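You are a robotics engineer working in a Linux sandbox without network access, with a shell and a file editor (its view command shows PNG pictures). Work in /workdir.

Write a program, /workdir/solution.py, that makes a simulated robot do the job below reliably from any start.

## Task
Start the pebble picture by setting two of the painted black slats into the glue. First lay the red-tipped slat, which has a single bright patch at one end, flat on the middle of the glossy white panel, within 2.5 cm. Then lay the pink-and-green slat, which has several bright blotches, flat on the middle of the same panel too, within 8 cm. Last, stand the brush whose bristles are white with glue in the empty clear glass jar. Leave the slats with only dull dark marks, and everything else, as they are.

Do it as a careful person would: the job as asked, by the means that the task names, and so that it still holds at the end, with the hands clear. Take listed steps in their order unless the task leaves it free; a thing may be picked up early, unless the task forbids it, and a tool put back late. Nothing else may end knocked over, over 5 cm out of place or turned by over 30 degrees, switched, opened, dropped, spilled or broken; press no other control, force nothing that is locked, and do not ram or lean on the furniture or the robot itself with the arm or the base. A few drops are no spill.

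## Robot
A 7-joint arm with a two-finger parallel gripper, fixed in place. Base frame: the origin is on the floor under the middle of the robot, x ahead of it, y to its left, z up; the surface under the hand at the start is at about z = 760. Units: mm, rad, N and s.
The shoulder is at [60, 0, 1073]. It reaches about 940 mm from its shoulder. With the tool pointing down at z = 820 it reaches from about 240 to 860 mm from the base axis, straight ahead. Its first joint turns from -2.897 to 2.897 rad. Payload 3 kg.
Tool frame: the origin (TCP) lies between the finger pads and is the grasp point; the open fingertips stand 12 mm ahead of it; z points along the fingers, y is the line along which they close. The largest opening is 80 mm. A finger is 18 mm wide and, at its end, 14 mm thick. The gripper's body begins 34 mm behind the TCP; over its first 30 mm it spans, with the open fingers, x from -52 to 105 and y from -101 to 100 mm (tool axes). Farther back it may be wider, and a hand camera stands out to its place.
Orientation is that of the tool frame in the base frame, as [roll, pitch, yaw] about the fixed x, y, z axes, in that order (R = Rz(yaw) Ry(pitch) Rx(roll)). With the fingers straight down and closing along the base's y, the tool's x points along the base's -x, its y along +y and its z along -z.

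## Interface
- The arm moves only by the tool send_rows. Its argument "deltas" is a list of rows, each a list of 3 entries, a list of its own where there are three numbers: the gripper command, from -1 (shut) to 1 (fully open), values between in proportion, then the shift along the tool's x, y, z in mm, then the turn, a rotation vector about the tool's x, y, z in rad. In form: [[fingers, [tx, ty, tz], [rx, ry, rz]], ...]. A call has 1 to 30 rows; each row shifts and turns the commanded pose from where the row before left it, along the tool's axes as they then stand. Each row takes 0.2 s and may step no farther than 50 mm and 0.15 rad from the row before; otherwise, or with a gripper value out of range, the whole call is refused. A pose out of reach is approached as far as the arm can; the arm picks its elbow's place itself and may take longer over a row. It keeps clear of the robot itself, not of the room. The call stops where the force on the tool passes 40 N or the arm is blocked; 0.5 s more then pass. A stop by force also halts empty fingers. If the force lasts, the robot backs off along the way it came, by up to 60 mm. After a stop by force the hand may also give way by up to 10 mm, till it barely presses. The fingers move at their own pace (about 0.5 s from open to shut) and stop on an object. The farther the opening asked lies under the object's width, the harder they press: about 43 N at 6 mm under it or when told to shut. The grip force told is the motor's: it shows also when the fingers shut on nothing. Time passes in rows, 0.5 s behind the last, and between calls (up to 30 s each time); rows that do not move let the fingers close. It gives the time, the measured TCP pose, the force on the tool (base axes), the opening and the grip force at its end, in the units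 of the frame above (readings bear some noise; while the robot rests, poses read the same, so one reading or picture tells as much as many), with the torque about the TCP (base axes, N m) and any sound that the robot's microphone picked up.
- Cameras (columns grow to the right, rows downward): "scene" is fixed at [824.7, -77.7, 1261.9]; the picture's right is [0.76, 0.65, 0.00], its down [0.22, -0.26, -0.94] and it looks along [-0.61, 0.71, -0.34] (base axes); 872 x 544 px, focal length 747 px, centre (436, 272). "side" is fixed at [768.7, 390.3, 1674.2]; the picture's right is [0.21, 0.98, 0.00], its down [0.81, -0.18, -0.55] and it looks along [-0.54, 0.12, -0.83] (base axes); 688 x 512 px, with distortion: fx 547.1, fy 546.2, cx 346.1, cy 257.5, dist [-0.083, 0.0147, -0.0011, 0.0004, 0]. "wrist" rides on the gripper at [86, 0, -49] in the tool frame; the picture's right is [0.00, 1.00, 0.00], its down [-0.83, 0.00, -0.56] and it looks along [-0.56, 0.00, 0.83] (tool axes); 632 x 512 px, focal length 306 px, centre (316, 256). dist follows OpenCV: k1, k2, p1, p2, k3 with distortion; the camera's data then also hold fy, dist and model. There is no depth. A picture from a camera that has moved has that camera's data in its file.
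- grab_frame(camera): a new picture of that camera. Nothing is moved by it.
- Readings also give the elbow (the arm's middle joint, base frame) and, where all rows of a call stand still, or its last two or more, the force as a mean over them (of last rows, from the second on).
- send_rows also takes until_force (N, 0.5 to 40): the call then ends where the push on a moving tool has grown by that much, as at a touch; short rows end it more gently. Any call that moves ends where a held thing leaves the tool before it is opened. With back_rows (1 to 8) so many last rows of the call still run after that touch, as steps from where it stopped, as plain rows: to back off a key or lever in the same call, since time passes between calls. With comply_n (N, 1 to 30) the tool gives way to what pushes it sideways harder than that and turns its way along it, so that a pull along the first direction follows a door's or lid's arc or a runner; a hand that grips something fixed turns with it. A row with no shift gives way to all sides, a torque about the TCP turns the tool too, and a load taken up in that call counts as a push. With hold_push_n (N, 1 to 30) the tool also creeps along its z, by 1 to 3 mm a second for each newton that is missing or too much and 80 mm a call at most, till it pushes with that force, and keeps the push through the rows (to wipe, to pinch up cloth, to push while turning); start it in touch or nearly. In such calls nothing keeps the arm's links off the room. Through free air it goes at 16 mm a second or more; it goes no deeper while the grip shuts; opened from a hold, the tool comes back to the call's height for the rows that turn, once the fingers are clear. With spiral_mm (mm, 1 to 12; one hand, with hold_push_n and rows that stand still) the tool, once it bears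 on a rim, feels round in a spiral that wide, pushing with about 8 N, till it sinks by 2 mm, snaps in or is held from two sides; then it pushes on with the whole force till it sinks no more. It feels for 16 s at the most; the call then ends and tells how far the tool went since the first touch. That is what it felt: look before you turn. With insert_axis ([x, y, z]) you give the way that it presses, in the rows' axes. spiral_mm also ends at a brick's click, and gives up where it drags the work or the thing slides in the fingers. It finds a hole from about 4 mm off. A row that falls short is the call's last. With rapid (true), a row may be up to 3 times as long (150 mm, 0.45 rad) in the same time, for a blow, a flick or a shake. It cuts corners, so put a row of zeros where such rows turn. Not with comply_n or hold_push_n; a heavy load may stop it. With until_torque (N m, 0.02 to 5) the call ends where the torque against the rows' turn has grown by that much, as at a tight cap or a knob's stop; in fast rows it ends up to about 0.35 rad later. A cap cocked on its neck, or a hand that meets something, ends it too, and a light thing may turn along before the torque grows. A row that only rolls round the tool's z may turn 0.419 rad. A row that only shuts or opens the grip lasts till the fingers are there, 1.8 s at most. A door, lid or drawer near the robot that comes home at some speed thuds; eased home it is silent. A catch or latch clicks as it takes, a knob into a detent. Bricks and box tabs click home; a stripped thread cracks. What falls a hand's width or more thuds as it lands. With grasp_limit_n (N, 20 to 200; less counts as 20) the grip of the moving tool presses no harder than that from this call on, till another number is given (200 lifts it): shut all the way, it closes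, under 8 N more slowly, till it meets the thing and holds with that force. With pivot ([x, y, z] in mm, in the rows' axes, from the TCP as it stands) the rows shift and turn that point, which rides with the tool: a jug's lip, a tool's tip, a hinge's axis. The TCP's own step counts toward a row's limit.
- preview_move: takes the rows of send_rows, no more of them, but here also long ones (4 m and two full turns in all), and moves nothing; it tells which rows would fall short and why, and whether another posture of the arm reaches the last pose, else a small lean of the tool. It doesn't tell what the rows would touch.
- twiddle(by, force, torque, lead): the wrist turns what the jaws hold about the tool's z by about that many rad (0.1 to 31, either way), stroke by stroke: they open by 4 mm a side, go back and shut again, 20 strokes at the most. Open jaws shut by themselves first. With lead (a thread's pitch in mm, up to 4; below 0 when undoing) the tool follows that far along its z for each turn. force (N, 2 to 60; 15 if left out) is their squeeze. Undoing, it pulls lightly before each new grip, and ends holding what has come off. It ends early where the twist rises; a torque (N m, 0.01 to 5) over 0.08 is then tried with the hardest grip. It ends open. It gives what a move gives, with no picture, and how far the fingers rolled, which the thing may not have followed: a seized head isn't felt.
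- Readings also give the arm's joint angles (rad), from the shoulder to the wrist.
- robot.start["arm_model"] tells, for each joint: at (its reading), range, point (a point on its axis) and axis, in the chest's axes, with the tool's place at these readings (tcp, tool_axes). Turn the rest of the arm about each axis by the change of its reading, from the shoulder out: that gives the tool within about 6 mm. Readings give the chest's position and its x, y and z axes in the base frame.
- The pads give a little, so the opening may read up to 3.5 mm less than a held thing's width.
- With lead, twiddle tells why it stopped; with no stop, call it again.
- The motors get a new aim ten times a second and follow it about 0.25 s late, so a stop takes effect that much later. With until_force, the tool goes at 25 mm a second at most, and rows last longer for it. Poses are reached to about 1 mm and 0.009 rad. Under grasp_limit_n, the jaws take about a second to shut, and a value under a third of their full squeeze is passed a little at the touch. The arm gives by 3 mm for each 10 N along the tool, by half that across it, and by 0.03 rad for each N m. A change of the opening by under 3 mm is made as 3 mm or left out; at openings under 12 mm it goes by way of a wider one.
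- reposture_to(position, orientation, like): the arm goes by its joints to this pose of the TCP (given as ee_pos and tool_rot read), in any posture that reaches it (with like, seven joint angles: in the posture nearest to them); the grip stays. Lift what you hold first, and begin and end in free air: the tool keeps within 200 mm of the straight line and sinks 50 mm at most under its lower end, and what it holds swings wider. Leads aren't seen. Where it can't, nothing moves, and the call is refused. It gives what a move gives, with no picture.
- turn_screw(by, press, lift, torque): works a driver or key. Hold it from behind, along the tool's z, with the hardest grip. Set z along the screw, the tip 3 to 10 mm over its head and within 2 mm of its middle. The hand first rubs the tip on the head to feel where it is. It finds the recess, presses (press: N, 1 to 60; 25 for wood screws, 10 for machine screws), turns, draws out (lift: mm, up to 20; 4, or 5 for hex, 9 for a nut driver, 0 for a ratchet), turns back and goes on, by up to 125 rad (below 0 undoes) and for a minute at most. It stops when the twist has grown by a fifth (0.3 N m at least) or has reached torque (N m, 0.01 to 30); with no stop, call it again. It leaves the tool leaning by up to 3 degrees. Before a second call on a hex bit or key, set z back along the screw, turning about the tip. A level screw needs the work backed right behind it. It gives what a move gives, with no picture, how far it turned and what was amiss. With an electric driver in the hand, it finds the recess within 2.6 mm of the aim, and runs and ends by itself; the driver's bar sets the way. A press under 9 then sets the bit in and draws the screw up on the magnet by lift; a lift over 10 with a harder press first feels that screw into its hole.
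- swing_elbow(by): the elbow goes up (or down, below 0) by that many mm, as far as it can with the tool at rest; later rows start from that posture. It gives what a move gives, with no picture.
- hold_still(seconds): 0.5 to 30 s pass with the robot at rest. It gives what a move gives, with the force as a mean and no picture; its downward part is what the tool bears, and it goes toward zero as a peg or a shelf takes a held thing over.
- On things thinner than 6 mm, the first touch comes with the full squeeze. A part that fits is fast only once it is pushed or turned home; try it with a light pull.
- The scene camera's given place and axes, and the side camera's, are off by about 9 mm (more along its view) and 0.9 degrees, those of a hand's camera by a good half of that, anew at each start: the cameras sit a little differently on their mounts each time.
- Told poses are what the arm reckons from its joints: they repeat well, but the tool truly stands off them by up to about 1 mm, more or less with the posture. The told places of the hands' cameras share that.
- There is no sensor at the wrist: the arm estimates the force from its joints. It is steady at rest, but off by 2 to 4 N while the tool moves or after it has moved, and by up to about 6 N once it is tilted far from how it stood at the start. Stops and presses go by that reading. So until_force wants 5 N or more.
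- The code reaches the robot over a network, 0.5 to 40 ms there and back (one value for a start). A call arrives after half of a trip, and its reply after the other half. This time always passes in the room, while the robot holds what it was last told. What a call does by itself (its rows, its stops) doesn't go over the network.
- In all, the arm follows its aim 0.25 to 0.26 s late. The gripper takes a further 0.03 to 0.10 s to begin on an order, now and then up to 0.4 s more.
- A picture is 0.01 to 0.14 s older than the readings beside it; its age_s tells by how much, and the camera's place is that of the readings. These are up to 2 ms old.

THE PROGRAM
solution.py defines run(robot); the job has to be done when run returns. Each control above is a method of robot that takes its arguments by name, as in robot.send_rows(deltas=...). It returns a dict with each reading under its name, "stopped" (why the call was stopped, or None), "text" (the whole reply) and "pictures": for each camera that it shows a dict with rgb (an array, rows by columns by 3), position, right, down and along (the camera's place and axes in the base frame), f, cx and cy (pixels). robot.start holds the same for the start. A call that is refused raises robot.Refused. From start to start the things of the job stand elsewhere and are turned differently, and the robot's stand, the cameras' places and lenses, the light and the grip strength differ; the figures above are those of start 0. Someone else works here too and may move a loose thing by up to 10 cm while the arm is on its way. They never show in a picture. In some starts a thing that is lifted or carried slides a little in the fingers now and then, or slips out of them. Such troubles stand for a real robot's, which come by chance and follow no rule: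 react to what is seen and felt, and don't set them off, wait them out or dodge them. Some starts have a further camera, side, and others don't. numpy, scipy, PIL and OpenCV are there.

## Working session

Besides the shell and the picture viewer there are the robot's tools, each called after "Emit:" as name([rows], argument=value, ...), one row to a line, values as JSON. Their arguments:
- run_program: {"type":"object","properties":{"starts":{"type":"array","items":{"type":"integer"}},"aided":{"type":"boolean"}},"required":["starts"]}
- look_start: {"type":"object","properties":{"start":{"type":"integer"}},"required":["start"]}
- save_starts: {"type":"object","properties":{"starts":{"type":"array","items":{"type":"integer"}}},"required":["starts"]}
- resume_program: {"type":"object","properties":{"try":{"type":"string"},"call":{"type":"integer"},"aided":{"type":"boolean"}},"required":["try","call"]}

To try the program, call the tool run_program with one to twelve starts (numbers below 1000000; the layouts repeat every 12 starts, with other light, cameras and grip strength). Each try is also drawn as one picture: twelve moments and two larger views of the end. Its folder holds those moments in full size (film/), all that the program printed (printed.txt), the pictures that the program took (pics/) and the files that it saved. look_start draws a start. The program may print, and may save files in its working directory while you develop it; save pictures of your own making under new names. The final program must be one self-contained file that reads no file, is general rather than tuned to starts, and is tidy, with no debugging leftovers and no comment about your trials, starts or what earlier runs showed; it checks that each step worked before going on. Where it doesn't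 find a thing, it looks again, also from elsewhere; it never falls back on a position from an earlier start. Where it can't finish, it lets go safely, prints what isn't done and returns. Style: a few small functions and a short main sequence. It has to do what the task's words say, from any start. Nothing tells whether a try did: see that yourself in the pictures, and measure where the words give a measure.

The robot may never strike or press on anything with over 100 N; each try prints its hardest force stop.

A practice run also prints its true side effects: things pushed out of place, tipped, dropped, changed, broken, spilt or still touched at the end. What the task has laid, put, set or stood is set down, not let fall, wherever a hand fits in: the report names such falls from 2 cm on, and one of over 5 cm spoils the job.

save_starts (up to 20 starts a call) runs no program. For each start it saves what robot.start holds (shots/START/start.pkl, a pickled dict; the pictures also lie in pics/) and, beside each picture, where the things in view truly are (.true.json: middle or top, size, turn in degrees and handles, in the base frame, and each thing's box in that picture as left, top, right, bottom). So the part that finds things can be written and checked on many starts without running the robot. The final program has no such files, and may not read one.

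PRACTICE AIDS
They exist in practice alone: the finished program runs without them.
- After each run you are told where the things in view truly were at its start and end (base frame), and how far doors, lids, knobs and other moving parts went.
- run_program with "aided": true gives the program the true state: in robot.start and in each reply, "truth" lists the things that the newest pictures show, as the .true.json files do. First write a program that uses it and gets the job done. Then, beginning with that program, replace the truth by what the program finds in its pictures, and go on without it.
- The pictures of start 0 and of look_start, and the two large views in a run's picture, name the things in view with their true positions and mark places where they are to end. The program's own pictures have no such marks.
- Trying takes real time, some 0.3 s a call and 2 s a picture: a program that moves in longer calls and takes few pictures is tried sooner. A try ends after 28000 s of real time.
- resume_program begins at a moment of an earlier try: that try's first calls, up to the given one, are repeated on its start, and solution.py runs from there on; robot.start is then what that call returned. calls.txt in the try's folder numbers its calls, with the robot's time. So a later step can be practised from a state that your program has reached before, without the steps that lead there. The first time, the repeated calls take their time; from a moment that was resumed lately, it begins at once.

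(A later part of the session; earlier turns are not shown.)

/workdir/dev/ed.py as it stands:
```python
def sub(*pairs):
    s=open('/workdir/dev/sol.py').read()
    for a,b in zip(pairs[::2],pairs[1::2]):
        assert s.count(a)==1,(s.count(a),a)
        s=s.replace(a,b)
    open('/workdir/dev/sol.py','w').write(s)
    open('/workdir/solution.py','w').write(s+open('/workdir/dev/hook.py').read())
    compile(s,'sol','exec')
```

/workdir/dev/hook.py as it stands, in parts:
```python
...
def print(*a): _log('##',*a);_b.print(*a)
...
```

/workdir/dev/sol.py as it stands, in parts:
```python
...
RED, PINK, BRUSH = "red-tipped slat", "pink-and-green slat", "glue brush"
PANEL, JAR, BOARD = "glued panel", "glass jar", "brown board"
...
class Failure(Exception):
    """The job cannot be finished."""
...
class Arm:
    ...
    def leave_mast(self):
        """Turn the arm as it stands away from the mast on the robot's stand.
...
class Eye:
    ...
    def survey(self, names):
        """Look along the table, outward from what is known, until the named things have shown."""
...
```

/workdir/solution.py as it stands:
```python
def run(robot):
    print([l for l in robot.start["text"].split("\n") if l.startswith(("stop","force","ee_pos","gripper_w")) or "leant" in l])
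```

Emit:
resume_program(try="runs/026_start2004", call=68)

```text
start 2004: the program ran to its end; ended at 113 s after 0 calls; force stops 0; side effects: glue brush is still touched; picture: runs/037_start2004/film.png
truly, at the start (base frame, mm): red-tipped slat middle [232.0, 727.0, 772.0], turned -2.0 degrees; glued panel top [346.0, 707.0, 768.0], turned 2.0 degrees; pink-and-green slat middle [149.0, 756.0, 772.0], turned 68.0 degrees; glue brush middle [530.0, 668.0, 764.0], turned -141.0 degrees; rinsing jar middle [268.0, 488.0, 807.0], turned -120.0 degrees; red-blotched slat middle [-20.0, 450.0, 764.0], turned 0.0 degrees; blue-dabbed slat middle [50.0, 450.0, 764.0], turned 0.0 degrees; red-streaked slat middle [120.0, 450.0, 764.0], turned 0.0 degrees; paint brush middle [-149.0, 535.0, 764.0], turned 178.0 degrees
truly, at the end (base frame, mm): red-tipped slat middle [344.0, 705.0, 772.0], turned -89.0 degrees; glued panel top [346.0, 708.0, 768.0], turned 2.0 degrees; pink-and-green slat middle [335.0, 658.0, 772.0], turned 91.0 degrees; glue brush middle [530.0, 669.0, 804.0], turned -141.0 degrees; rinsing jar middle [268.0, 488.0, 807.0], turned -120.0 degrees; small round pebble middle [630.0, 639.0, 767.0], turned -47.0 degrees; speckled angular pebble middle [631.0, 656.0, 768.0], turned -20.0 degrees; long pebble middle [629.0, 618.0, 766.0], turned -66.0 degrees; speckled round pebble middle [638.0, 673.0, 768.0], turned 152.0 degrees; long pebble middle [638.0, 630.0, 767.0], turned -169.0 degrees; long pebble middle [630.0, 602.0, 767.0], turned 104.0 degrees; veined angular pebble middle [644.0, 645.0, 768.0], turned -127.0 degrees; veined chipped pebble middle [656.0, 663.0, 768.0], turned -76.0 degrees; large angular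 pebble middle [641.0, 579.0, 771.0], turned -46.0 degrees; veined angular pebble middle [672.0, 673.0, 768.0], turned 35.0 degrees; angular pebble middle [665.0, 587.0, 769.0], turned 30.0 degrees
['ee_pos: [512.2, 655.7, 812.8]', 'force: [-0.2, -0.2, 0.1]', 'gripper_width: 19.3']
```

Emit:
resume_program(try="runs/026_start2004", call=116)

```text
start 2004: the program ran to its end; ended at 201 s after 0 calls; force stops 0; side effects: none; picture: runs/038_start2004/film.png
truly, at the start (base frame, mm): red-tipped slat middle [232.0, 727.0, 772.0], turned -2.0 degrees; glued panel top [346.0, 707.0, 768.0], turned 2.0 degrees; pink-and-green slat middle [149.0, 756.0, 772.0], turned 68.0 degrees; glue brush middle [530.0, 668.0, 764.0], turned -141.0 degrees; rinsing jar middle [268.0, 488.0, 807.0], turned -120.0 degrees; red-blotched slat middle [-20.0, 450.0, 764.0], turned 0.0 degrees; blue-dabbed slat middle [50.0, 450.0, 764.0], turned 0.0 degrees; red-streaked slat middle [120.0, 450.0, 764.0], turned 0.0 degrees; paint brush middle [-149.0, 535.0, 764.0], turned 178.0 degrees
truly, at the end (base frame, mm): red-tipped slat middle [344.0, 705.0, 772.0], turned -89.0 degrees; glued panel top [346.0, 708.0, 768.0], turned 2.0 degrees; pink-and-green slat middle [335.0, 658.0, 772.0], turned 91.0 degrees; glue brush middle [261.0, 471.0, 838.0], turned 62.0 degrees; rinsing jar middle [268.0, 488.0, 807.0], turned -120.0 degrees; red-streaked slat middle [120.0, 450.0, 764.0], turned 0.0 degrees; blue-dabbed slat middle [50.0, 450.0, 764.0], turned 0.0 degrees; paper sheet middle [350.0, 701.0, 760.0], its own corners [[245.0, 552.0, 760.0], [455.0, 553.0, 761.0], [455.0, 850.0, 761.0], [245.0, 849.0, 760.0]], 100% lying open; glued panel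 middle [343.0, 708.0, 764.0], turned 2.0 degrees; painted board middle [164.0, 705.0, 764.0], turned -1.0 degrees; red-blotched slat middle [-20.0, 450.0, 764.0], turned 0.0 degrees; veined round pebble middle [640.0, 541.0, 767.0], turned 156.0 degrees; chipped pebble middle [640.0, 556.0, 768.0], turned -159.0 degrees; large angular pebble middle [641.0, 579.0, 771.0], turned -46.0 degrees; round pebble middle [656.0, 550.0, 769.0], turned 61.0 degrees; bare panel middle [-100.0, 665.0, 764.0], turned 2.0 degrees
['ee_pos: [257.1, 468.2, 889.9]', 'force: [-1.1, -1.1, 0.9]', 'gripper_width: 44.8']
```

```bash
cd /workdir && grep -h "passed its limit" -A3 runs/0[01]*/trace.txt | cut -c1-260 | head -40; grep -l "passed its limit" runs/0[01]*/trace.txt
```

```text
41 send_rows 3 65.7 [331.8, 704.4, 781.9] w 30.4 F [-0.7, -0.3, -0.6] q [1.6, 1.17, -0.63, 1.16, 0.69, 1.02, -0.68] stopped in row 1: the force on the tool passed its limit at 40 N (the readings are from after the stop); the commanded pose is now the measured 
42 send_rows 1 66.5 [332.0, 703.4, 811.6] w 30.4 F [-0.8, 1.0, -0.4] q [1.61, 1.11, -0.64, 1.19, 0.66, 1.05, -0.67]   
43 send_rows 3 67.6 [331.8, 703.6, 890.3] w 79.7 F [1.3, -0.5, -0.5] q [1.64, 0.99, -0.7, 1.22, 0.63, 1.14, -0.66]   
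44 send_rows 27 73.5 [271.2, 632.4, 1007.6] w 79.7 F [1.0, 2.5, -1.4] q [1.24, 0.26, 0.0, 2.2, -0.04, -0.03, -3.11]   
--
58 send 14 89.6 [468.2, 523.6, 774.7] w 32.6 F [2, 0, 0] q [0.6, 0.8, 0.2, 2.0, -0.4, 0.1, -3.1] stopped in row 11: the force on the tool passed its limit at  
59 send 1 90.3 [468.5, 523.6, 775.8] w 32.6 F [2, 1, -1] q [0.6, 0.8, 0.2, 2.0, -0.4, 0.1, -3.1]   
60 send 11 93.5 [468.5, 523.5, 775.8] w 14.4 F [2, 1, 0] q [0.6, 0.8, 0.2, 2.0, -0.4, 0.1, -3.1]   
   TRUTH glue  [486.0, 562.0, 879.0] 64.0 0
runs/004_start1/trace.txt
runs/017_start209/trace.txt
```

```bash
cd /workdir/dev && python - <<'E'
from ed import sub
sub('''def complete(arm, eye, name):
''','''def explore(arm, eye):
    """Get clear of the mast and find the things of the job."""
    for _ in range(3):
        try:
            arm.leave_mast()
            return eye.survey({RED, PINK, BRUSH, PANEL, JAR} - set(eye.things))
        except Setback as setback:
            print(f"Setback while looking round: {setback}.")
    raise Failure("the arm cannot move freely")


def complete(arm, eye, name):
''',
'''        arm.leave_mast()
        eye.survey((RED, PINK, BRUSH, PANEL, JAR))
        for name''','''        explore(arm, eye)
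        for name''',
'''    except (Failure, Setback, robot.Refused) as reason:''','''    except (Failure, robot.Refused) as reason:''')
E
cd /workdir && cp dev/sol.py solution.py && md5sum solution.py && awk 'length>120' solution.py | wc -l && python -m pyflakes solution.py 2>&1 | head; tail -45 solution.py
```

```text
c41710465b031b012a6da12644038bef  solution.py
0
python3.13: No module named pyflakes

def explore(arm, eye):
    """Get clear of the mast and find the things of the job."""
    for _ in range(3):
        try:
            arm.leave_mast()
            return eye.survey({RED, PINK, BRUSH, PANEL, JAR} - set(eye.things))
        except Setback as setback:
            print(f"Setback while looking round: {setback}.")
    raise Failure("the arm cannot move freely")


def complete(arm, eye, name):
    """Work at one step until it is seen to be done; tell whether it is."""
    trusted = True
    for _ in range(12):
        try:
            if is_done(eye, name) and (trusted or name == BRUSH):
                return True
            if name == BRUSH:
                stand_brush(arm, eye)
            else:
                lay_slat(arm, eye, name)
            trusted = True
        except Setback as setback:
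            print(f"Setback with the {name}: {setback}.")
            if isinstance(setback, Slip):
                eye.things[name], trusted = frame(*arm.pose[:2, 3], PANEL_TOP), False
            recover(arm)
    return False


def run(robot):
    """Do the three steps in their order, then go through them once more to see that each still holds."""
    arm = Arm(robot)
    eye = Eye(arm)
    try:
        explore(arm, eye)
        for name in (RED, PINK, BRUSH) * 2:
            if not complete(arm, eye, name):
                raise Failure(f"the {name} is not in its place")
        print("Both slats lie in the glue and the brush stands in the jar.")
    except (Failure, robot.Refused) as reason:
        print(f"The job is not done: {reason}.")
        recover(arm)
```

Emit:
run_program(starts=[3000,3001,3002,3003,3004,3005,3006,3007,3008,3009,3010,3011])

```text
start 3000: the program ran to its end; ended at 179 s after 105 calls; force stops 0; side effects: none; picture: runs/039_start3000/film.png
truly, at the start (base frame, mm): red-tipped slat middle [232.0, 727.0, 772.0], turned -2.0 degrees; glued panel top [346.0, 707.0, 768.0], turned 2.0 degrees; pink-and-green slat middle [149.0, 756.0, 772.0], turned 68.0 degrees; glue brush middle [530.0, 668.0, 764.0], turned -141.0 degrees; rinsing jar middle [268.0, 488.0, 807.0], turned -120.0 degrees
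truly, at the end (base frame, mm): red-tipped slat middle [344.0, 707.0, 772.0], turned -88.0 degrees; glued panel top [346.0, 708.0, 768.0], turned 2.0 degrees; pink-and-green slat middle [336.0, 662.0, 772.0], turned 92.0 degrees; glue brush middle [260.0, 473.0, 837.0], turned 62.0 degrees; rinsing jar middle [268.0, 488.0, 807.0], turned -120.0 degrees; red-streaked slat middle [120.0, 450.0, 764.0], turned 0.0 degrees; blue-dabbed slat middle [50.0, 450.0, 764.0], turned 0.0 degrees; painted board middle [164.0, 705.0, 764.0], turned -1.0 degrees; glued panel middle [343.0, 708.0, 764.0], turned 2.0 degrees; paper sheet middle [350.0, 700.0, 760.0], its own corners [[245.0, 551.0, 760.0], [455.0, 552.0, 761.0], [455.0, 849.0, 761.0], [245.0, 848.0, 760.0]], 100% lying open; red-blotched slat middle [-20.0, 450.0, 764.0], turned 0.0 degrees
Both slats lie in the glue and the brush stands in the jar.

start 3001: the program ran to its end; ended at 290 s after 177 calls; force stops 0; side effects: none; picture: runs/039_start3001/film.png
truly, at the start (base frame, mm): red-tipped slat middle [157.0, 753.0, 772.0], turned -2.0 degrees; glued panel top [296.0, 707.0, 768.0], turned 2.0 degrees; pink-and-green slat middle [88.0, 732.0, 772.0], turned 0.0 degrees; glue brush middle [436.0, 791.0, 764.0], turned -106.0 degrees; rinsing jar middle [628.0, 340.0, 807.0], turned 68.0 degrees; red-blotched slat middle [-70.0, 450.0, 764.0], turned 0.0 degrees; blue-dabbed slat middle [0.0, 450.0, 764.0], turned 0.0 degrees; red-streaked slat middle [70.0, 450.0, 764.0], turned 0.0 degrees; paint brush middle [-199.0, 535.0, 764.0], turned 178.0 degrees; bare panel middle [-150.0, 665.0, 764.0], turned 2.0 degrees
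truly, at the end (base frame, mm): red-tipped slat middle [294.0, 708.0, 772.0], turned -89.0 degrees; glued panel top [297.0, 709.0, 768.0], turned 2.0 degrees; pink-and-green slat middle [284.0, 661.0, 772.0], turned -89.0 degrees; glue brush middle [607.0, 346.0, 842.0], turned -12.0 degrees; rinsing jar middle [628.0, 340.0, 807.0], turned 68.0 degrees; small veined round pebble middle [614.0, 540.0, 766.0], turned 23.0 degrees; veined round pebble middle [590.0, 541.0, 767.0], turned 156.0 degrees; round pebble middle [606.0, 550.0, 769.0], turned 61.0 degrees; small chipped pebble middle [645.0, 540.0, 766.0], turned -26.0 degrees; speckled round pebble middle [623.0, 550.0, 767.0], turned -52.0 degrees; small veined round pebble middle [637.0, 549.0, 767.0], turned 10.0 degrees; small long pebble middle [578.0, 550.0, 766.0], turned -76.0 degrees; chipped pebble middle [590.0, 556.0, 768.0], turned -159.0 degrees; round pebble middle [674.0, 545.0, 770.0], turned -145.0 degrees; speckled round pebble middle [655.0, 550.0, 767.0], turned -123.0 degrees; speckled long pebble middle [629.0, 562.0, 766.0], turned 124.0 degrees
truly, parts that move: blower dial turns from 0 (shut) to 100 (open) degrees: -0 at the start, -0 to -0 on the way, -0 at the end
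Setback with the red-tipped slat: it slipped out of the fingers.
Setback with the red-tipped slat: it slipped out of the fingers.
Setback with the pink-and-green slat: it slipped out of the fingers.
Setback with the glue brush: it slipped out of the fingers.
Both slats lie in the glue and the brush stands in the jar.

start 3002: the program ran to its end; ended at 192 s after 115 calls; force stops 0; side effects: none; picture: runs/039_start3002/film.png
truly, at the start (base frame, mm): red-tipped slat middle [161.0, 754.0, 772.0], turned -2.0 degrees; glued panel top [303.0, 686.0, 768.0], turned -174.0 degrees; pink-and-green slat middle [117.0, 728.0, 772.0], turned 178.0 degrees; glue brush middle [492.0, 630.0, 764.0], turned 56.0 degrees; rinsing jar middle [270.0, 446.0, 807.0], turned 0.0 degrees; red-blotched slat middle [-70.0, 450.0, 764.0], turned 0.0 degrees; blue-dabbed slat middle [0.0, 450.0, 764.0], turned 0.0 degrees; red-streaked slat middle [70.0, 450.0, 764.0], turned 0.0 degrees; paint brush middle [-199.0, 535.0, 764.0], turned 178.0 degrees; bare panel middle [-150.0, 665.0, 764.0], turned 2.0 degrees; painted board middle [114.0, 705.0, 764.0], turned -1.0 degrees; lid middle [-110.0, 830.0, 806.0], turned 0.0 degrees; unpainted slat middle [-300.0, 630.0, 764.0], turned 1.0 degrees; red paint pot middle [-110.0, 830.0, 784.0], turned 0.0 degrees
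truly, at the end (base frame, mm): red-tipped slat middle [309.0, 687.0, 772.0], turned -86.0 degrees; glued panel top [304.0, 687.0, 768.0], turned -175.0 degrees; pink-and-green slat middle [293.0, 730.0, 772.0], turned 94.0 degrees; glue brush middle [261.0, 427.0, 841.0], turned 63.0 degrees; rinsing jar middle [270.0, 446.0, 807.0], turned 0.0 degrees; red-streaked slat middle [70.0, 450.0, 764.0], turned 0.0 degrees; blue-dabbed slat middle [0.0, 450.0, 764.0], turned 0.0 degrees; glued panel middle [307.0, 687.0, 764.0], turned -175.0 degrees; paper sheet middle [300.0, 700.0, 760.0], its own corners [[195.0, 552.0, 760.0], [405.0, 552.0, 761.0], [405.0, 849.0, 761.0], [195.0, 849.0, 760.0]], 100% lying open; painted board middle [114.0, 707.0, 764.0], turned -1.0 degrees; red-blotched slat middle [-70.0, 450.0, 764.0], turned 0.0 degrees
Setback with the red-tipped slat: it slipped out of the fingers.
Setback with the red-tipped slat: it slipped out of the fingers.
Both slats lie in the glue and the brush stands in the jar.

start 3003: the program ran to its end; ended at 195 s after 121 calls; force stops 0; side effects: none; picture: runs/039_start3003/film.png
truly, at the start (base frame, mm): red-tipped slat middle [144.0, 760.0, 772.0], turned -2.0 degrees; glued panel top [334.0, 798.0, 768.0], turned -99.0 degrees; pink-and-green slat middle [64.0, 737.0, 772.0], turned 36.0 degrees; glue brush middle [240.0, 521.0, 764.0], turned -152.0 degrees; rinsing jar middle [410.0, 377.0, 807.0], turned -78.0 degrees; blue-dabbed slat middle [0.0, 450.0, 764.0], turned 0.0 degrees; red-blotched slat middle [-70.0, 450.0, 764.0], turned 0.0 degrees; red-streaked slat middle [70.0, 450.0, 764.0], turned 0.0 degrees; paint brush middle [-199.0, 535.0, 764.0],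 turned 178.0 degrees; bare panel middle [-150.0, 665.0, 764.0], turned 2.0 degrees; painted board middle [114.0, 705.0, 764.0], turned -1.0 degrees
truly, at the end (base frame, mm): red-tipped slat middle [331.0, 797.0, 772.0], turned -60.0 degrees; glued panel top [334.0, 799.0, 768.0], turned -99.0 degrees; pink-and-green slat middle [363.0, 762.0, 772.0], turned -60.0 degrees; glue brush middle [429.0, 362.0, 844.0], turned 140.0 degrees; rinsing jar middle [410.0, 377.0, 807.0], turned -78.0 degrees; veined round pebble middle [590.0, 541.0, 767.0], turned 156.0 degrees; chipped pebble middle [590.0, 556.0, 768.0], turned -159.0 degrees; round pebble middle [606.0, 550.0, 769.0], turned 61.0 degrees; small veined round pebble middle [614.0, 540.0, 766.0], turned 23.0 degrees; small veined angular pebble middle [580.0, 565.0, 767.0], turned 112.0 degrees; speckled round pebble middle [623.0, 550.0, 767.0], turned -52.0 degrees; large angular pebble middle [591.0, 579.0, 771.0], turned -46.0 degrees; veined angular pebble middle [614.0, 569.0, 767.0], turned 130.0 degrees; small veined round pebble middle [637.0, 549.0, 767.0], turned 10.0 degrees; speckled long pebble middle [629.0, 562.0, 766.0], turned 124.0 degrees; speckled round pebble middle [655.0, 550.0, 767.0], turned -123.0 degrees
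truly, parts that move: blower dial turns from 0 (shut) to 100 (open) degrees: -0 at the start, -0 to -0 on the way, -0 at the end
Setback with the pink-and-green slat: it slipped out of the fingers.
Setback with the pink-and-green slat: it slipped out of the fingers.
Both slats lie in the glue and the brush stands in the jar.

start 3004: the program ran to its end; ended at 176 s after 103 calls; force stops 0; side effects: none; picture: runs/039_start3004/film.png
truly, at the start (base frame, mm): red-tipped slat middle [114.0, 718.0, 772.0], turned -2.0 degrees; glued panel top [246.0, 707.0, 768.0], turned 2.0 degrees; pink-and-green slat middle [27.0, 727.0, 772.0], turned 5.0 degrees; glue brush middle [436.0, 778.0, 764.0], turned -167.0 degrees; rinsing jar middle [324.0, 477.0, 807.0], turned 7.0 degrees; red-streaked slat middle [20.0, 450.0, 764.0], turned 0.0 degrees
truly, at the end (base frame, mm): red-tipped slat middle [244.0, 707.0, 772.0], turned -89.0 degrees; glued panel top [246.0, 708.0, 768.0], turned 2.0 degrees; pink-and-green slat middle [231.0, 661.0, 772.0], turned -89.0 degrees; glue brush middle [308.0, 470.0, 837.0], turned 13.0 degrees; rinsing jar middle [324.0, 477.0, 807.0], turned 7.0 degrees; paper sheet middle [250.0, 701.0, 760.0], its own corners [[145.0, 552.0, 760.0], [355.0, 552.0, 761.0], [355.0, 849.0, 761.0], [145.0, 849.0, 760.0]], 100% lying open; glued panel middle [243.0, 708.0, 764.0], turned 2.0 degrees; red-streaked slat middle [20.0, 450.0, 764.0], turned 0.0 degrees; small veined angular pebble middle [530.0, 565.0, 767.0], turned 112.0 degrees; veined round pebble middle [540.0, 541.0, 767.0], turned 156.0 degrees; chipped pebble middle [540.0, 556.0, 768.0], turned -159.0 degrees; large angular pebble middle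 [541.0, 579.0, 771.0], turned -46.0 degrees; long pebble middle [530.0, 602.0, 767.0], turned 104.0 degrees; long pebble middle [529.0, 618.0, 766.0], turned -66.0 degrees; round pebble middle [556.0, 550.0, 769.0], turned 61.0 degrees; small round pebble middle [530.0, 639.0, 767.0], turned -47.0 degrees
truly, parts that move: blower dial turns from 0 (shut) to 100 (open) degrees: -0 at the start, -0 to -0 on the way, -0 at the end
Both slats lie in the glue and the brush stands in the jar.

start 3005: the program ran to its end; ended at 125 s after 83 calls; force stops 0; side effects: none; picture: runs/039_start3005/film.png
truly, at the start (base frame, mm): red-tipped slat middle [225.0, 700.0, 772.0], turned -2.0 degrees; glued panel top [400.0, 789.0, 768.0], turned -63.0 degrees; pink-and-green slat middle [137.0, 716.0, 772.0], turned -71.0 degrees; glue brush middle [486.0, 563.0, 764.0], turned 64.0 degrees; rinsing jar middle [472.0, 367.0, 807.0], turned 179.0 degrees
truly, at the end (base frame, mm): red-tipped slat middle [399.0, 789.0, 772.0], turned -54.0 degrees; glued panel top [399.0, 790.0, 768.0], turned -63.0 degrees; pink-and-green slat middle [413.0, 740.0, 772.0], turned -54.0 degrees; glue brush middle [459.0, 357.0, 836.0], turned 38.0 degrees; rinsing jar middle [472.0, 367.0, 807.0], turned 179.0 degrees; veined round pebble middle [640.0, 541.0, 767.0], turned 156.0 degrees; small veined angular pebble middle [630.0, 565.0, 767.0], turned 112.0 degrees; chipped pebble middle [640.0, 556.0, 768.0], turned -159.0 degrees; round pebble middle [656.0, 550.0, 769.0], turned 61.0 degrees; large angular pebble middle [641.0, 579.0, 771.0], turned -46.0 degrees; small veined round pebble middle [664.0, 540.0, 766.0], turned 23.0 degrees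; long pebble middle [630.0, 602.0, 767.0], turned 104.0 degrees; speckled round pebble middle [673.0, 550.0, 767.0], turned -52.0 degrees; veined angular pebble middle [664.0, 569.0, 767.0], turned 130.0 degrees; angular pebble middle [650.0, 597.0, 768.0], turned -158.0 degrees; long pebble middle [629.0, 618.0, 766.0], turned -66.0 degrees
truly, parts that move: blower dial turns from 0 (shut) to 100 (open) degrees: -0 at the start, -0 to -0 on the way, -0 at the end
Both slats lie in the glue and the brush stands in the jar.

start 3006: the program ran to its end; ended at 158 s after 101 calls; force stops 0; side effects: none; picture: runs/039_start3006/film.png
truly, at the start (base frame, mm): red-tipped slat middle [109.0, 702.0, 772.0], turned -2.0 degrees; glued panel top [246.0, 707.0, 768.0], turned 2.0 degrees; pink-and-green slat middle [30.0, 704.0, 772.0], turned 59.0 degrees; glue brush middle [368.0, 519.0, 764.0], turned -30.0 degrees; rinsing jar middle [468.0, 352.0, 807.0], turned 106.0 degrees; red-streaked slat middle [20.0, 450.0, 764.0], turned 0.0 degrees; blue-dabbed slat middle [-50.0, 450.0, 764.0], turned 0.0 degrees; red-blotched slat middle [-120.0, 450.0, 764.0], turned 0.0 degrees
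truly, at the end (base frame, mm): red-tipped slat middle [245.0, 707.0, 772.0], turned -88.0 degrees; glued panel top [246.0, 708.0, 768.0], turned 2.0 degrees; pink-and-green slat middle [239.0, 661.0, 772.0], turned 93.0 degrees; glue brush middle [458.0, 365.0, 837.0], turned -51.0 degrees; rinsing jar middle [468.0, 352.0, 807.0], turned 106.0 degrees; veined round pebble middle [540.0, 541.0, 767.0], turned 156.0 degrees; small long pebble middle [528.0, 550.0, 766.0], turned -76.0 degrees; chipped pebble middle [540.0, 556.0, 768.0], turned -159.0 degrees; round pebble middle [556.0, 550.0, 769.0], turned 61.0 degrees; small veined angular pebble middle [530.0, 565.0, 767.0], turned 112.0 degrees; speckled round pebble middle [573.0, 550.0, 767.0], turned -52.0 degrees; large angular pebble middle [541.0, 579.0, 771.0], turned -46.0 degrees; veined angular pebble middle [564.0, 569.0, 767.0], turned 130.0 degrees; small veined round pebble middle [587.0, 549.0, 767.0], turned 10.0 degrees; speckled long pebble middle [579.0, 562.0, 766.0], turned 124.0 degrees; long pebble middle [530.0, 602.0, 767.0], turned 104.0 degrees
Both slats lie in the glue and the brush stands in the jar.

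start 3007: the program ran to its end; ended at 136 s after 83 calls; force stops 0; side effects: none; picture: runs/039_start3007/film.png
truly, at the start (base frame, mm): red-tipped slat middle [138.0, 738.0, 772.0], turned -2.0 degrees; glued panel top [296.0, 707.0, 768.0], turned 2.0 degrees; pink-and-green slat middle [88.0, 732.0, 772.0], turned 0.0 degrees; glue brush middle [464.0, 621.0, 764.0], turned 146.0 degrees; rinsing jar middle [457.0, 417.0, 807.0], turned 32.0 degrees; paint brush middle [-199.0, 535.0, 764.0], turned 178.0 degrees; red-blotched slat middle [-70.0, 450.0, 764.0], turned 0.0 degrees; unpainted slat middle [-300.0, 630.0, 764.0], turned 1.0 degrees; bare panel middle [-150.0, 665.0, 764.0], turned 2.0 degrees; blue-dabbed slat middle [0.0, 450.0, 764.0], turned 0.0 degrees
truly, at the end (base frame, mm): red-tipped slat middle [294.0, 711.0, 772.0], turned -89.0 degrees; glued panel top [296.0, 708.0, 768.0], turned 1.0 degrees; pink-and-green slat middle [285.0, 662.0, 772.0], turned -89.0 degrees; glue brush middle [474.0, 404.0, 841.0], turned 144.0 degrees; rinsing jar middle [457.0, 417.0, 807.0], turned 32.0 degrees; veined round pebble middle [590.0, 541.0, 767.0], turned 156.0 degrees; small long pebble middle [578.0, 550.0, 766.0], turned -76.0 degrees; chipped pebble middle [590.0, 556.0, 768.0], turned -159.0 degrees; round pebble middle [606.0, 550.0, 769.0], turned 61.0 degrees; small veined round pebble middle [614.0, 540.0, 766.0], turned 23.0 degrees; small veined angular pebble middle [580.0, 565.0, 767.0], turned 112.0 degrees; speckled round pebble middle [623.0, 550.0, 767.0], turned -52.0 degrees; large angular pebble middle [591.0, 579.0, 771.0], turned -46.0 degrees; small chipped pebble middle [645.0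, 540.0, 766.0], turned -26.0 degrees; small veined round pebble middle [637.0, 549.0, 767.0], turned 10.0 degrees; veined angular pebble middle [614.0, 569.0, 767.0], turned 130.0 degrees
Both slats lie in the glue and the brush stands in the jar.

start 3008: the program ran to its end; ended at 128 s after 83 calls; force stops 0; side effects: none; picture: runs/039_start3008/film.png
truly, at the start (base frame, mm): red-tipped slat middle [682.0, 379.0, 772.0], turned -92.0 degrees; glued panel top [721.0, 237.0, 768.0], turned 92.0 degrees; pink-and-green slat middle [698.0, 450.0, 772.0], turned 132.0 degrees; glue brush middle [662.0, 109.0, 764.0], turned -5.0 degrees; rinsing jar middle [343.0, 358.0, 807.0], turned 86.0 degrees; red-streaked slat middle [400.0, 480.0, 764.0], turned -90.0 degrees; paper sheet middle [650.0, 250.0, 760.0], its own corners [[502.0, 355.0, 760.0], [502.0, 145.0, 761.0], [798.0, 145.0, 760.0], [798.0, 355.0, 760.0]], 100% lying open; blue-dabbed slat middle [400.0, 550.0, 764.0], turned -90.0 degrees; painted board middle [655.0, 436.0, 764.0], turned -91.0 degrees
truly, at the end (base frame, mm): red-tipped slat middle [720.0, 236.0, 772.0], turned -177.0 degrees; glued panel top [722.0, 238.0, 768.0], turned 92.0 degrees; pink-and-green slat middle [765.0, 248.0, 772.0], turned -177.0 degrees; glue brush middle [329.0, 345.0, 839.0], turned 44.0 degrees; rinsing jar middle [343.0, 358.0, 807.0], turned 86.0 degrees; red-streaked slat middle [400.0, 480.0, 764.0], turned -90.0 degrees; blue-dabbed slat middle [400.0, 550.0, 764.0], turned -90.0 degrees; red-blotched slat middle [400.0, 620.0, 764.0], turned -90.0 degrees
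truly, parts that move: blower dial turns from 0 (shut) to 100 (open) degrees: -0 at the start, -0 to -0 on the way, -0 at the end; blower fan turns from 0 (shut) to 360 (open) degrees: -0 at the start, -0 to -0 on the way, -0 at the end
Both slats lie in the glue and the brush stands in the jar.

start 3009: the program ran to its end; ended at 179 s after 108 calls; force stops 0; side effects: none; picture: runs/039_start3009/film.png
truly, at the start (base frame, mm): red-tipped slat middle [751.0, -151.0, 772.0], turned -92.0 degrees; glued panel top [792.0, -341.0, 768.0], turned -67.0 degrees; pink-and-green slat middle [723.0, -51.0, 772.0], turned -80.0 degrees; glue brush middle [547.0, -297.0, 764.0], turned 104.0 degrees; rinsing jar middle [437.0, -187.0, 807.0], turned -66.0 degrees; red-blotched slat middle [450.0, 70.0, 764.0], turned -90.0 degrees; paint brush middle [535.0, 199.0, 764.0], turned 88.0 degrees; blue-dabbed slat middle [450.0, 0.0, 764.0], turned -90.0 degrees
truly, at the end (base frame, mm): red-tipped slat middle [791.0, -342.0, 772.0], turned 23.0 degrees; glued panel top [793.0, -341.0, 768.0], turned -67.0 degrees; pink-and-green slat middle [745.0, -352.0, 772.0], turned -157.0 degrees; glue brush middle [428.0, -161.0, 846.0], turned -69.0 degrees; rinsing jar middle [437.0, -185.0, 807.0], turned -64.0 degrees; red-streaked slat middle [450.0, -70.0, 764.0], turned -90.0 degrees; blue-dabbed slat middle [450.0, 0.0, 764.0], turned -90.0 degrees; red-blotched slat middle [450.0, 70.0, 764.0], turned -90.0 degrees; painted board middle [706.0, -114.0, 764.0], turned -91.0 degrees; paper sheet middle [700.0, -300.0, 760.0], its own corners [[552.0, -195.0, 760.0], [552.0, -405.0, 761.0], [849.0, -405.0, 760.0], [849.0, -195.0,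 760.0]], 100% lying open; bare panel middle [665.0, 150.0, 764.0], turned -88.0 degrees
truly, parts that move: blower dial turns from 0 (shut) to 100 (open) degrees: -0 at the start, -0 to -0 on the way, -0 at the end
Setback with the red-tipped slat: it slipped out of the fingers.
Both slats lie in the glue and the brush stands in the jar.

start 3010: the program ran to its end; ended at 170 s after 110 calls; force stops 0; side effects: none; picture: runs/039_start3010/film.png
truly, at the start (base frame, mm): red-tipped slat middle [707.0, 364.0, 772.0], turned -92.0 degrees; glued panel top [734.0, 213.0, 768.0], turned -97.0 degrees; pink-and-green slat middle [654.0, 477.0, 772.0], turned 177.0 degrees; glue brush middle [749.0, 22.0, 764.0], turned -40.0 degrees; rinsing jar middle [437.0, 175.0, 807.0], turned 119.0 degrees; large angular pebble middle [529.0, -41.0, 771.0], turned -136.0 degrees; long pebble middle [552.0, -30.0, 767.0], turned 14.0 degrees; small veined angular pebble middle [515.0, -30.0, 767.0], turned 22.0 degrees; long pebble middle [568.0, -29.0, 766.0], turned -156.0 degrees; small long pebble middle [500.0, -28.0, 766.0], turned -166.0 degrees; chipped pebble middle [506.0, -40.0, 768.0], turned 111.0 degrees; speckled chipped pebble middle [563.0, -43.0, 768.0], turned 171.0 degrees; small round pebble middle [589.0, -30.0, 767.0], turned -137.0 degrees; long pebble middle [580.0, -38.0, 767.0], turned 101.0 degrees; angular pebble middle [547.0, -50.0, 768.0], turned 112.0 degrees; veined round pebble middle [491.0, -40.0, 767.0], turned 66.0 degrees
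truly, at the end (base frame, mm): red-tipped slat middle [734.0, 211.0, 772.0], turned 171.0 degrees; glued panel top [735.0, 213.0, 768.0], turned -97.0 degrees; pink-and-green slat middle [689.0, 228.0, 772.0], turned 171.0 degrees; glue brush middle [412.0, 182.0, 846.0], turned -20.0 degrees; rinsing jar middle [437.0, 175.0, 807.0], turned 119.0 degrees; paper sheet middle [650.0, 250.0, 760.0], its own corners [[501.0, 355.0, 760.0], [502.0, 145.0, 761.0], [798.0, 145.0, 760.0], [798.0, 355.0, 760.0]], 100% lying open; red-streaked slat middle [400.0, 480.0, 764.0], turned -90.0 degrees; small veined angular pebble middle [515.0, -30.0, 767.0], turned 22.0 degrees; veined round pebble middle [491.0, -40.0, 767.0], turned 66.0 degrees; chipped pebble middle [506.0, -40.0, 768.0], turned 111.0 degrees; large angular pebble middle [529.0, -41.0, 771.0], turned -136.0 degrees; round pebble middle [500.0, -56.0, 769.0], turned -29.0 degrees; speckled chipped pebble middle [563.0, -43.0, 768.0], turned 171.0 degrees; veined angular pebble middle [519.0, -64.0, 767.0], turned 40.0 degrees; glued panel middle [735.0, 216.0, 764.0], turned -97.0 degrees; speckled round pebble middle [500.0, -73.0, 767.0], turned -142.0 degrees
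truly, parts that move: blower dial turns from 0 (shut) to 100 (open) degrees: -0 at the start, -0 to -0 on the way, -0 at the end; blower fan turns from 0 (shut) to 360 (open) degrees: -0 at the start, -0 to -0 on the way, -0 at the end
Setback with the pink-and-green slat: it slipped out of the fingers.
Setback with the glue brush: the fingers missed it.
Both slats lie in the glue and the brush stands in the jar.

start 3011: the program ran to its end; ended at 160 s after 103 calls; force stops 0; side effects: none; picture: runs/039_start3011/film.png
truly, at the start (base frame, mm): red-tipped slat middle [195.0, 803.0, 772.0], turned -2.0 degrees; glued panel top [402.0, 834.0, 768.0], turned 10.0 degrees; pink-and-green slat middle [138.0, 782.0, 772.0], turned 0.0 degrees; glue brush middle [441.0, 609.0, 764.0], turned 13.0 degrees; rinsing jar middle [485.0, 454.0, 807.0], turned -90.0 degrees
truly, at the end (base frame, mm): red-tipped slat middle [400.0, 830.0, 772.0], turned -31.0 degrees; glued panel top [403.0, 835.0, 768.0], turned 9.0 degrees; pink-and-green slat middle [434.0, 799.0, 772.0], turned -31.0 degrees; glue brush middle [461.0, 452.0, 844.0], turned -1.0 degrees; rinsing jar middle [485.0, 454.0, 807.0], turned -90.0 degrees; small long pebble middle [628.0, 600.0, 766.0], turned -76.0 degrees; veined round pebble middle [640.0, 591.0, 767.0], turned 156.0 degrees; small veined angular pebble middle [630.0, 615.0, 767.0], turned 112.0 degrees; chipped pebble middle [640.0, 606.0, 768.0], turned -159.0 degrees; round pebble middle [656.0, 600.0, 769.0], turned 61.0 degrees; large angular pebble middle [641.0, 629.0, 771.0], turned -46.0 degrees; small veined round pebble middle [664.0, 590.0, 766.0], turned 23.0 degrees; long pebble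 middle [630.0, 652.0, 767.0], turned 104.0 degrees; veined angular pebble middle [664.0, 619.0, 767.0], turned 130.0 degrees; speckled round pebble middle [673.0, 600.0, 767.0], turned -52.0 degrees; long pebble middle [629.0, 668.0, 766.0], turned -66.0 degrees
Setback with the red-tipped slat: it slipped out of the fingers.
Both slats lie in the glue and the brush stands in the jar.
```

```bash
cd /workdir; python - <<'E'
from PIL import Image, ImageDraw
import glob,numpy as np
W=Image.new('RGB',(4*480,3*390))
for i in range(12):
    n=3000+i
    f=sorted(glob.glob(f'runs/039_start{n}/pics/*_wrist.png'))[-1]
    im=Image.open(f).convert('RGB').resize((480,389));ImageDraw.Draw(im).text((4,4),str(n),fill=(255,255,0))
    W.paste(im,((i%4)*480,(i//4)*390))
W.save('/tmp/a.png')
W=Image.new('RGB',(4*480,3*300))
for i in range(12):
    n=3000+i
    f=sorted(glob.glob(f'runs/039_start{n}/film/*.png'))[-1]
    im=Image.open(f).convert('RGB').resize((480,300));ImageDraw.Draw(im).text((4,4),str(n),fill=(255,255,0))
    W.paste(im,((i%4)*480,(i//4)*300))
W.save('/tmp/b.png')
D=[((344,707),(346,708),(336,662)),((294,708),(297,709),(284,661)),((309,687),(304,687),(293,730)),((331,797),(334,799),(363,762)),((244,707),(246,708),(231,661)),((399,789),(399,790),(413,740)),((245,707),(246,708),(239,661)),((294,711),(296,708),(285,662)),((720,236),(722,238),(765,248)),((791,-342),(793,-341),(745,-352)),((734,211),(735,213),(689,228)),((400,830),(403,835),(434,799))]
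print([(round(np.hypot(*np.subtract(r,p)),1),round(np.hypot(*np.subtract(k,p)),1)) for r,p,k in D])
E
```

```text
[(np.float64(2.2), np.float64(47.1)), (np.float64(3.2), np.float64(49.7)), (np.float64(5.0), np.float64(44.4)), (np.float64(3.6), np.float64(47.0)), (np.float64(2.2), np.float64(49.3)), (np.float64(1.0), np.float64(51.9)), (np.float64(1.4), np.float64(47.5)), (np.float64(3.6), np.float64(47.3)), (np.float64(2.8), np.float64(44.1)), (np.float64(2.2), np.float64(49.2)), (np.float64(2.2), np.float64(48.4)), (np.float64(5.8), np.float64(47.5))]
```

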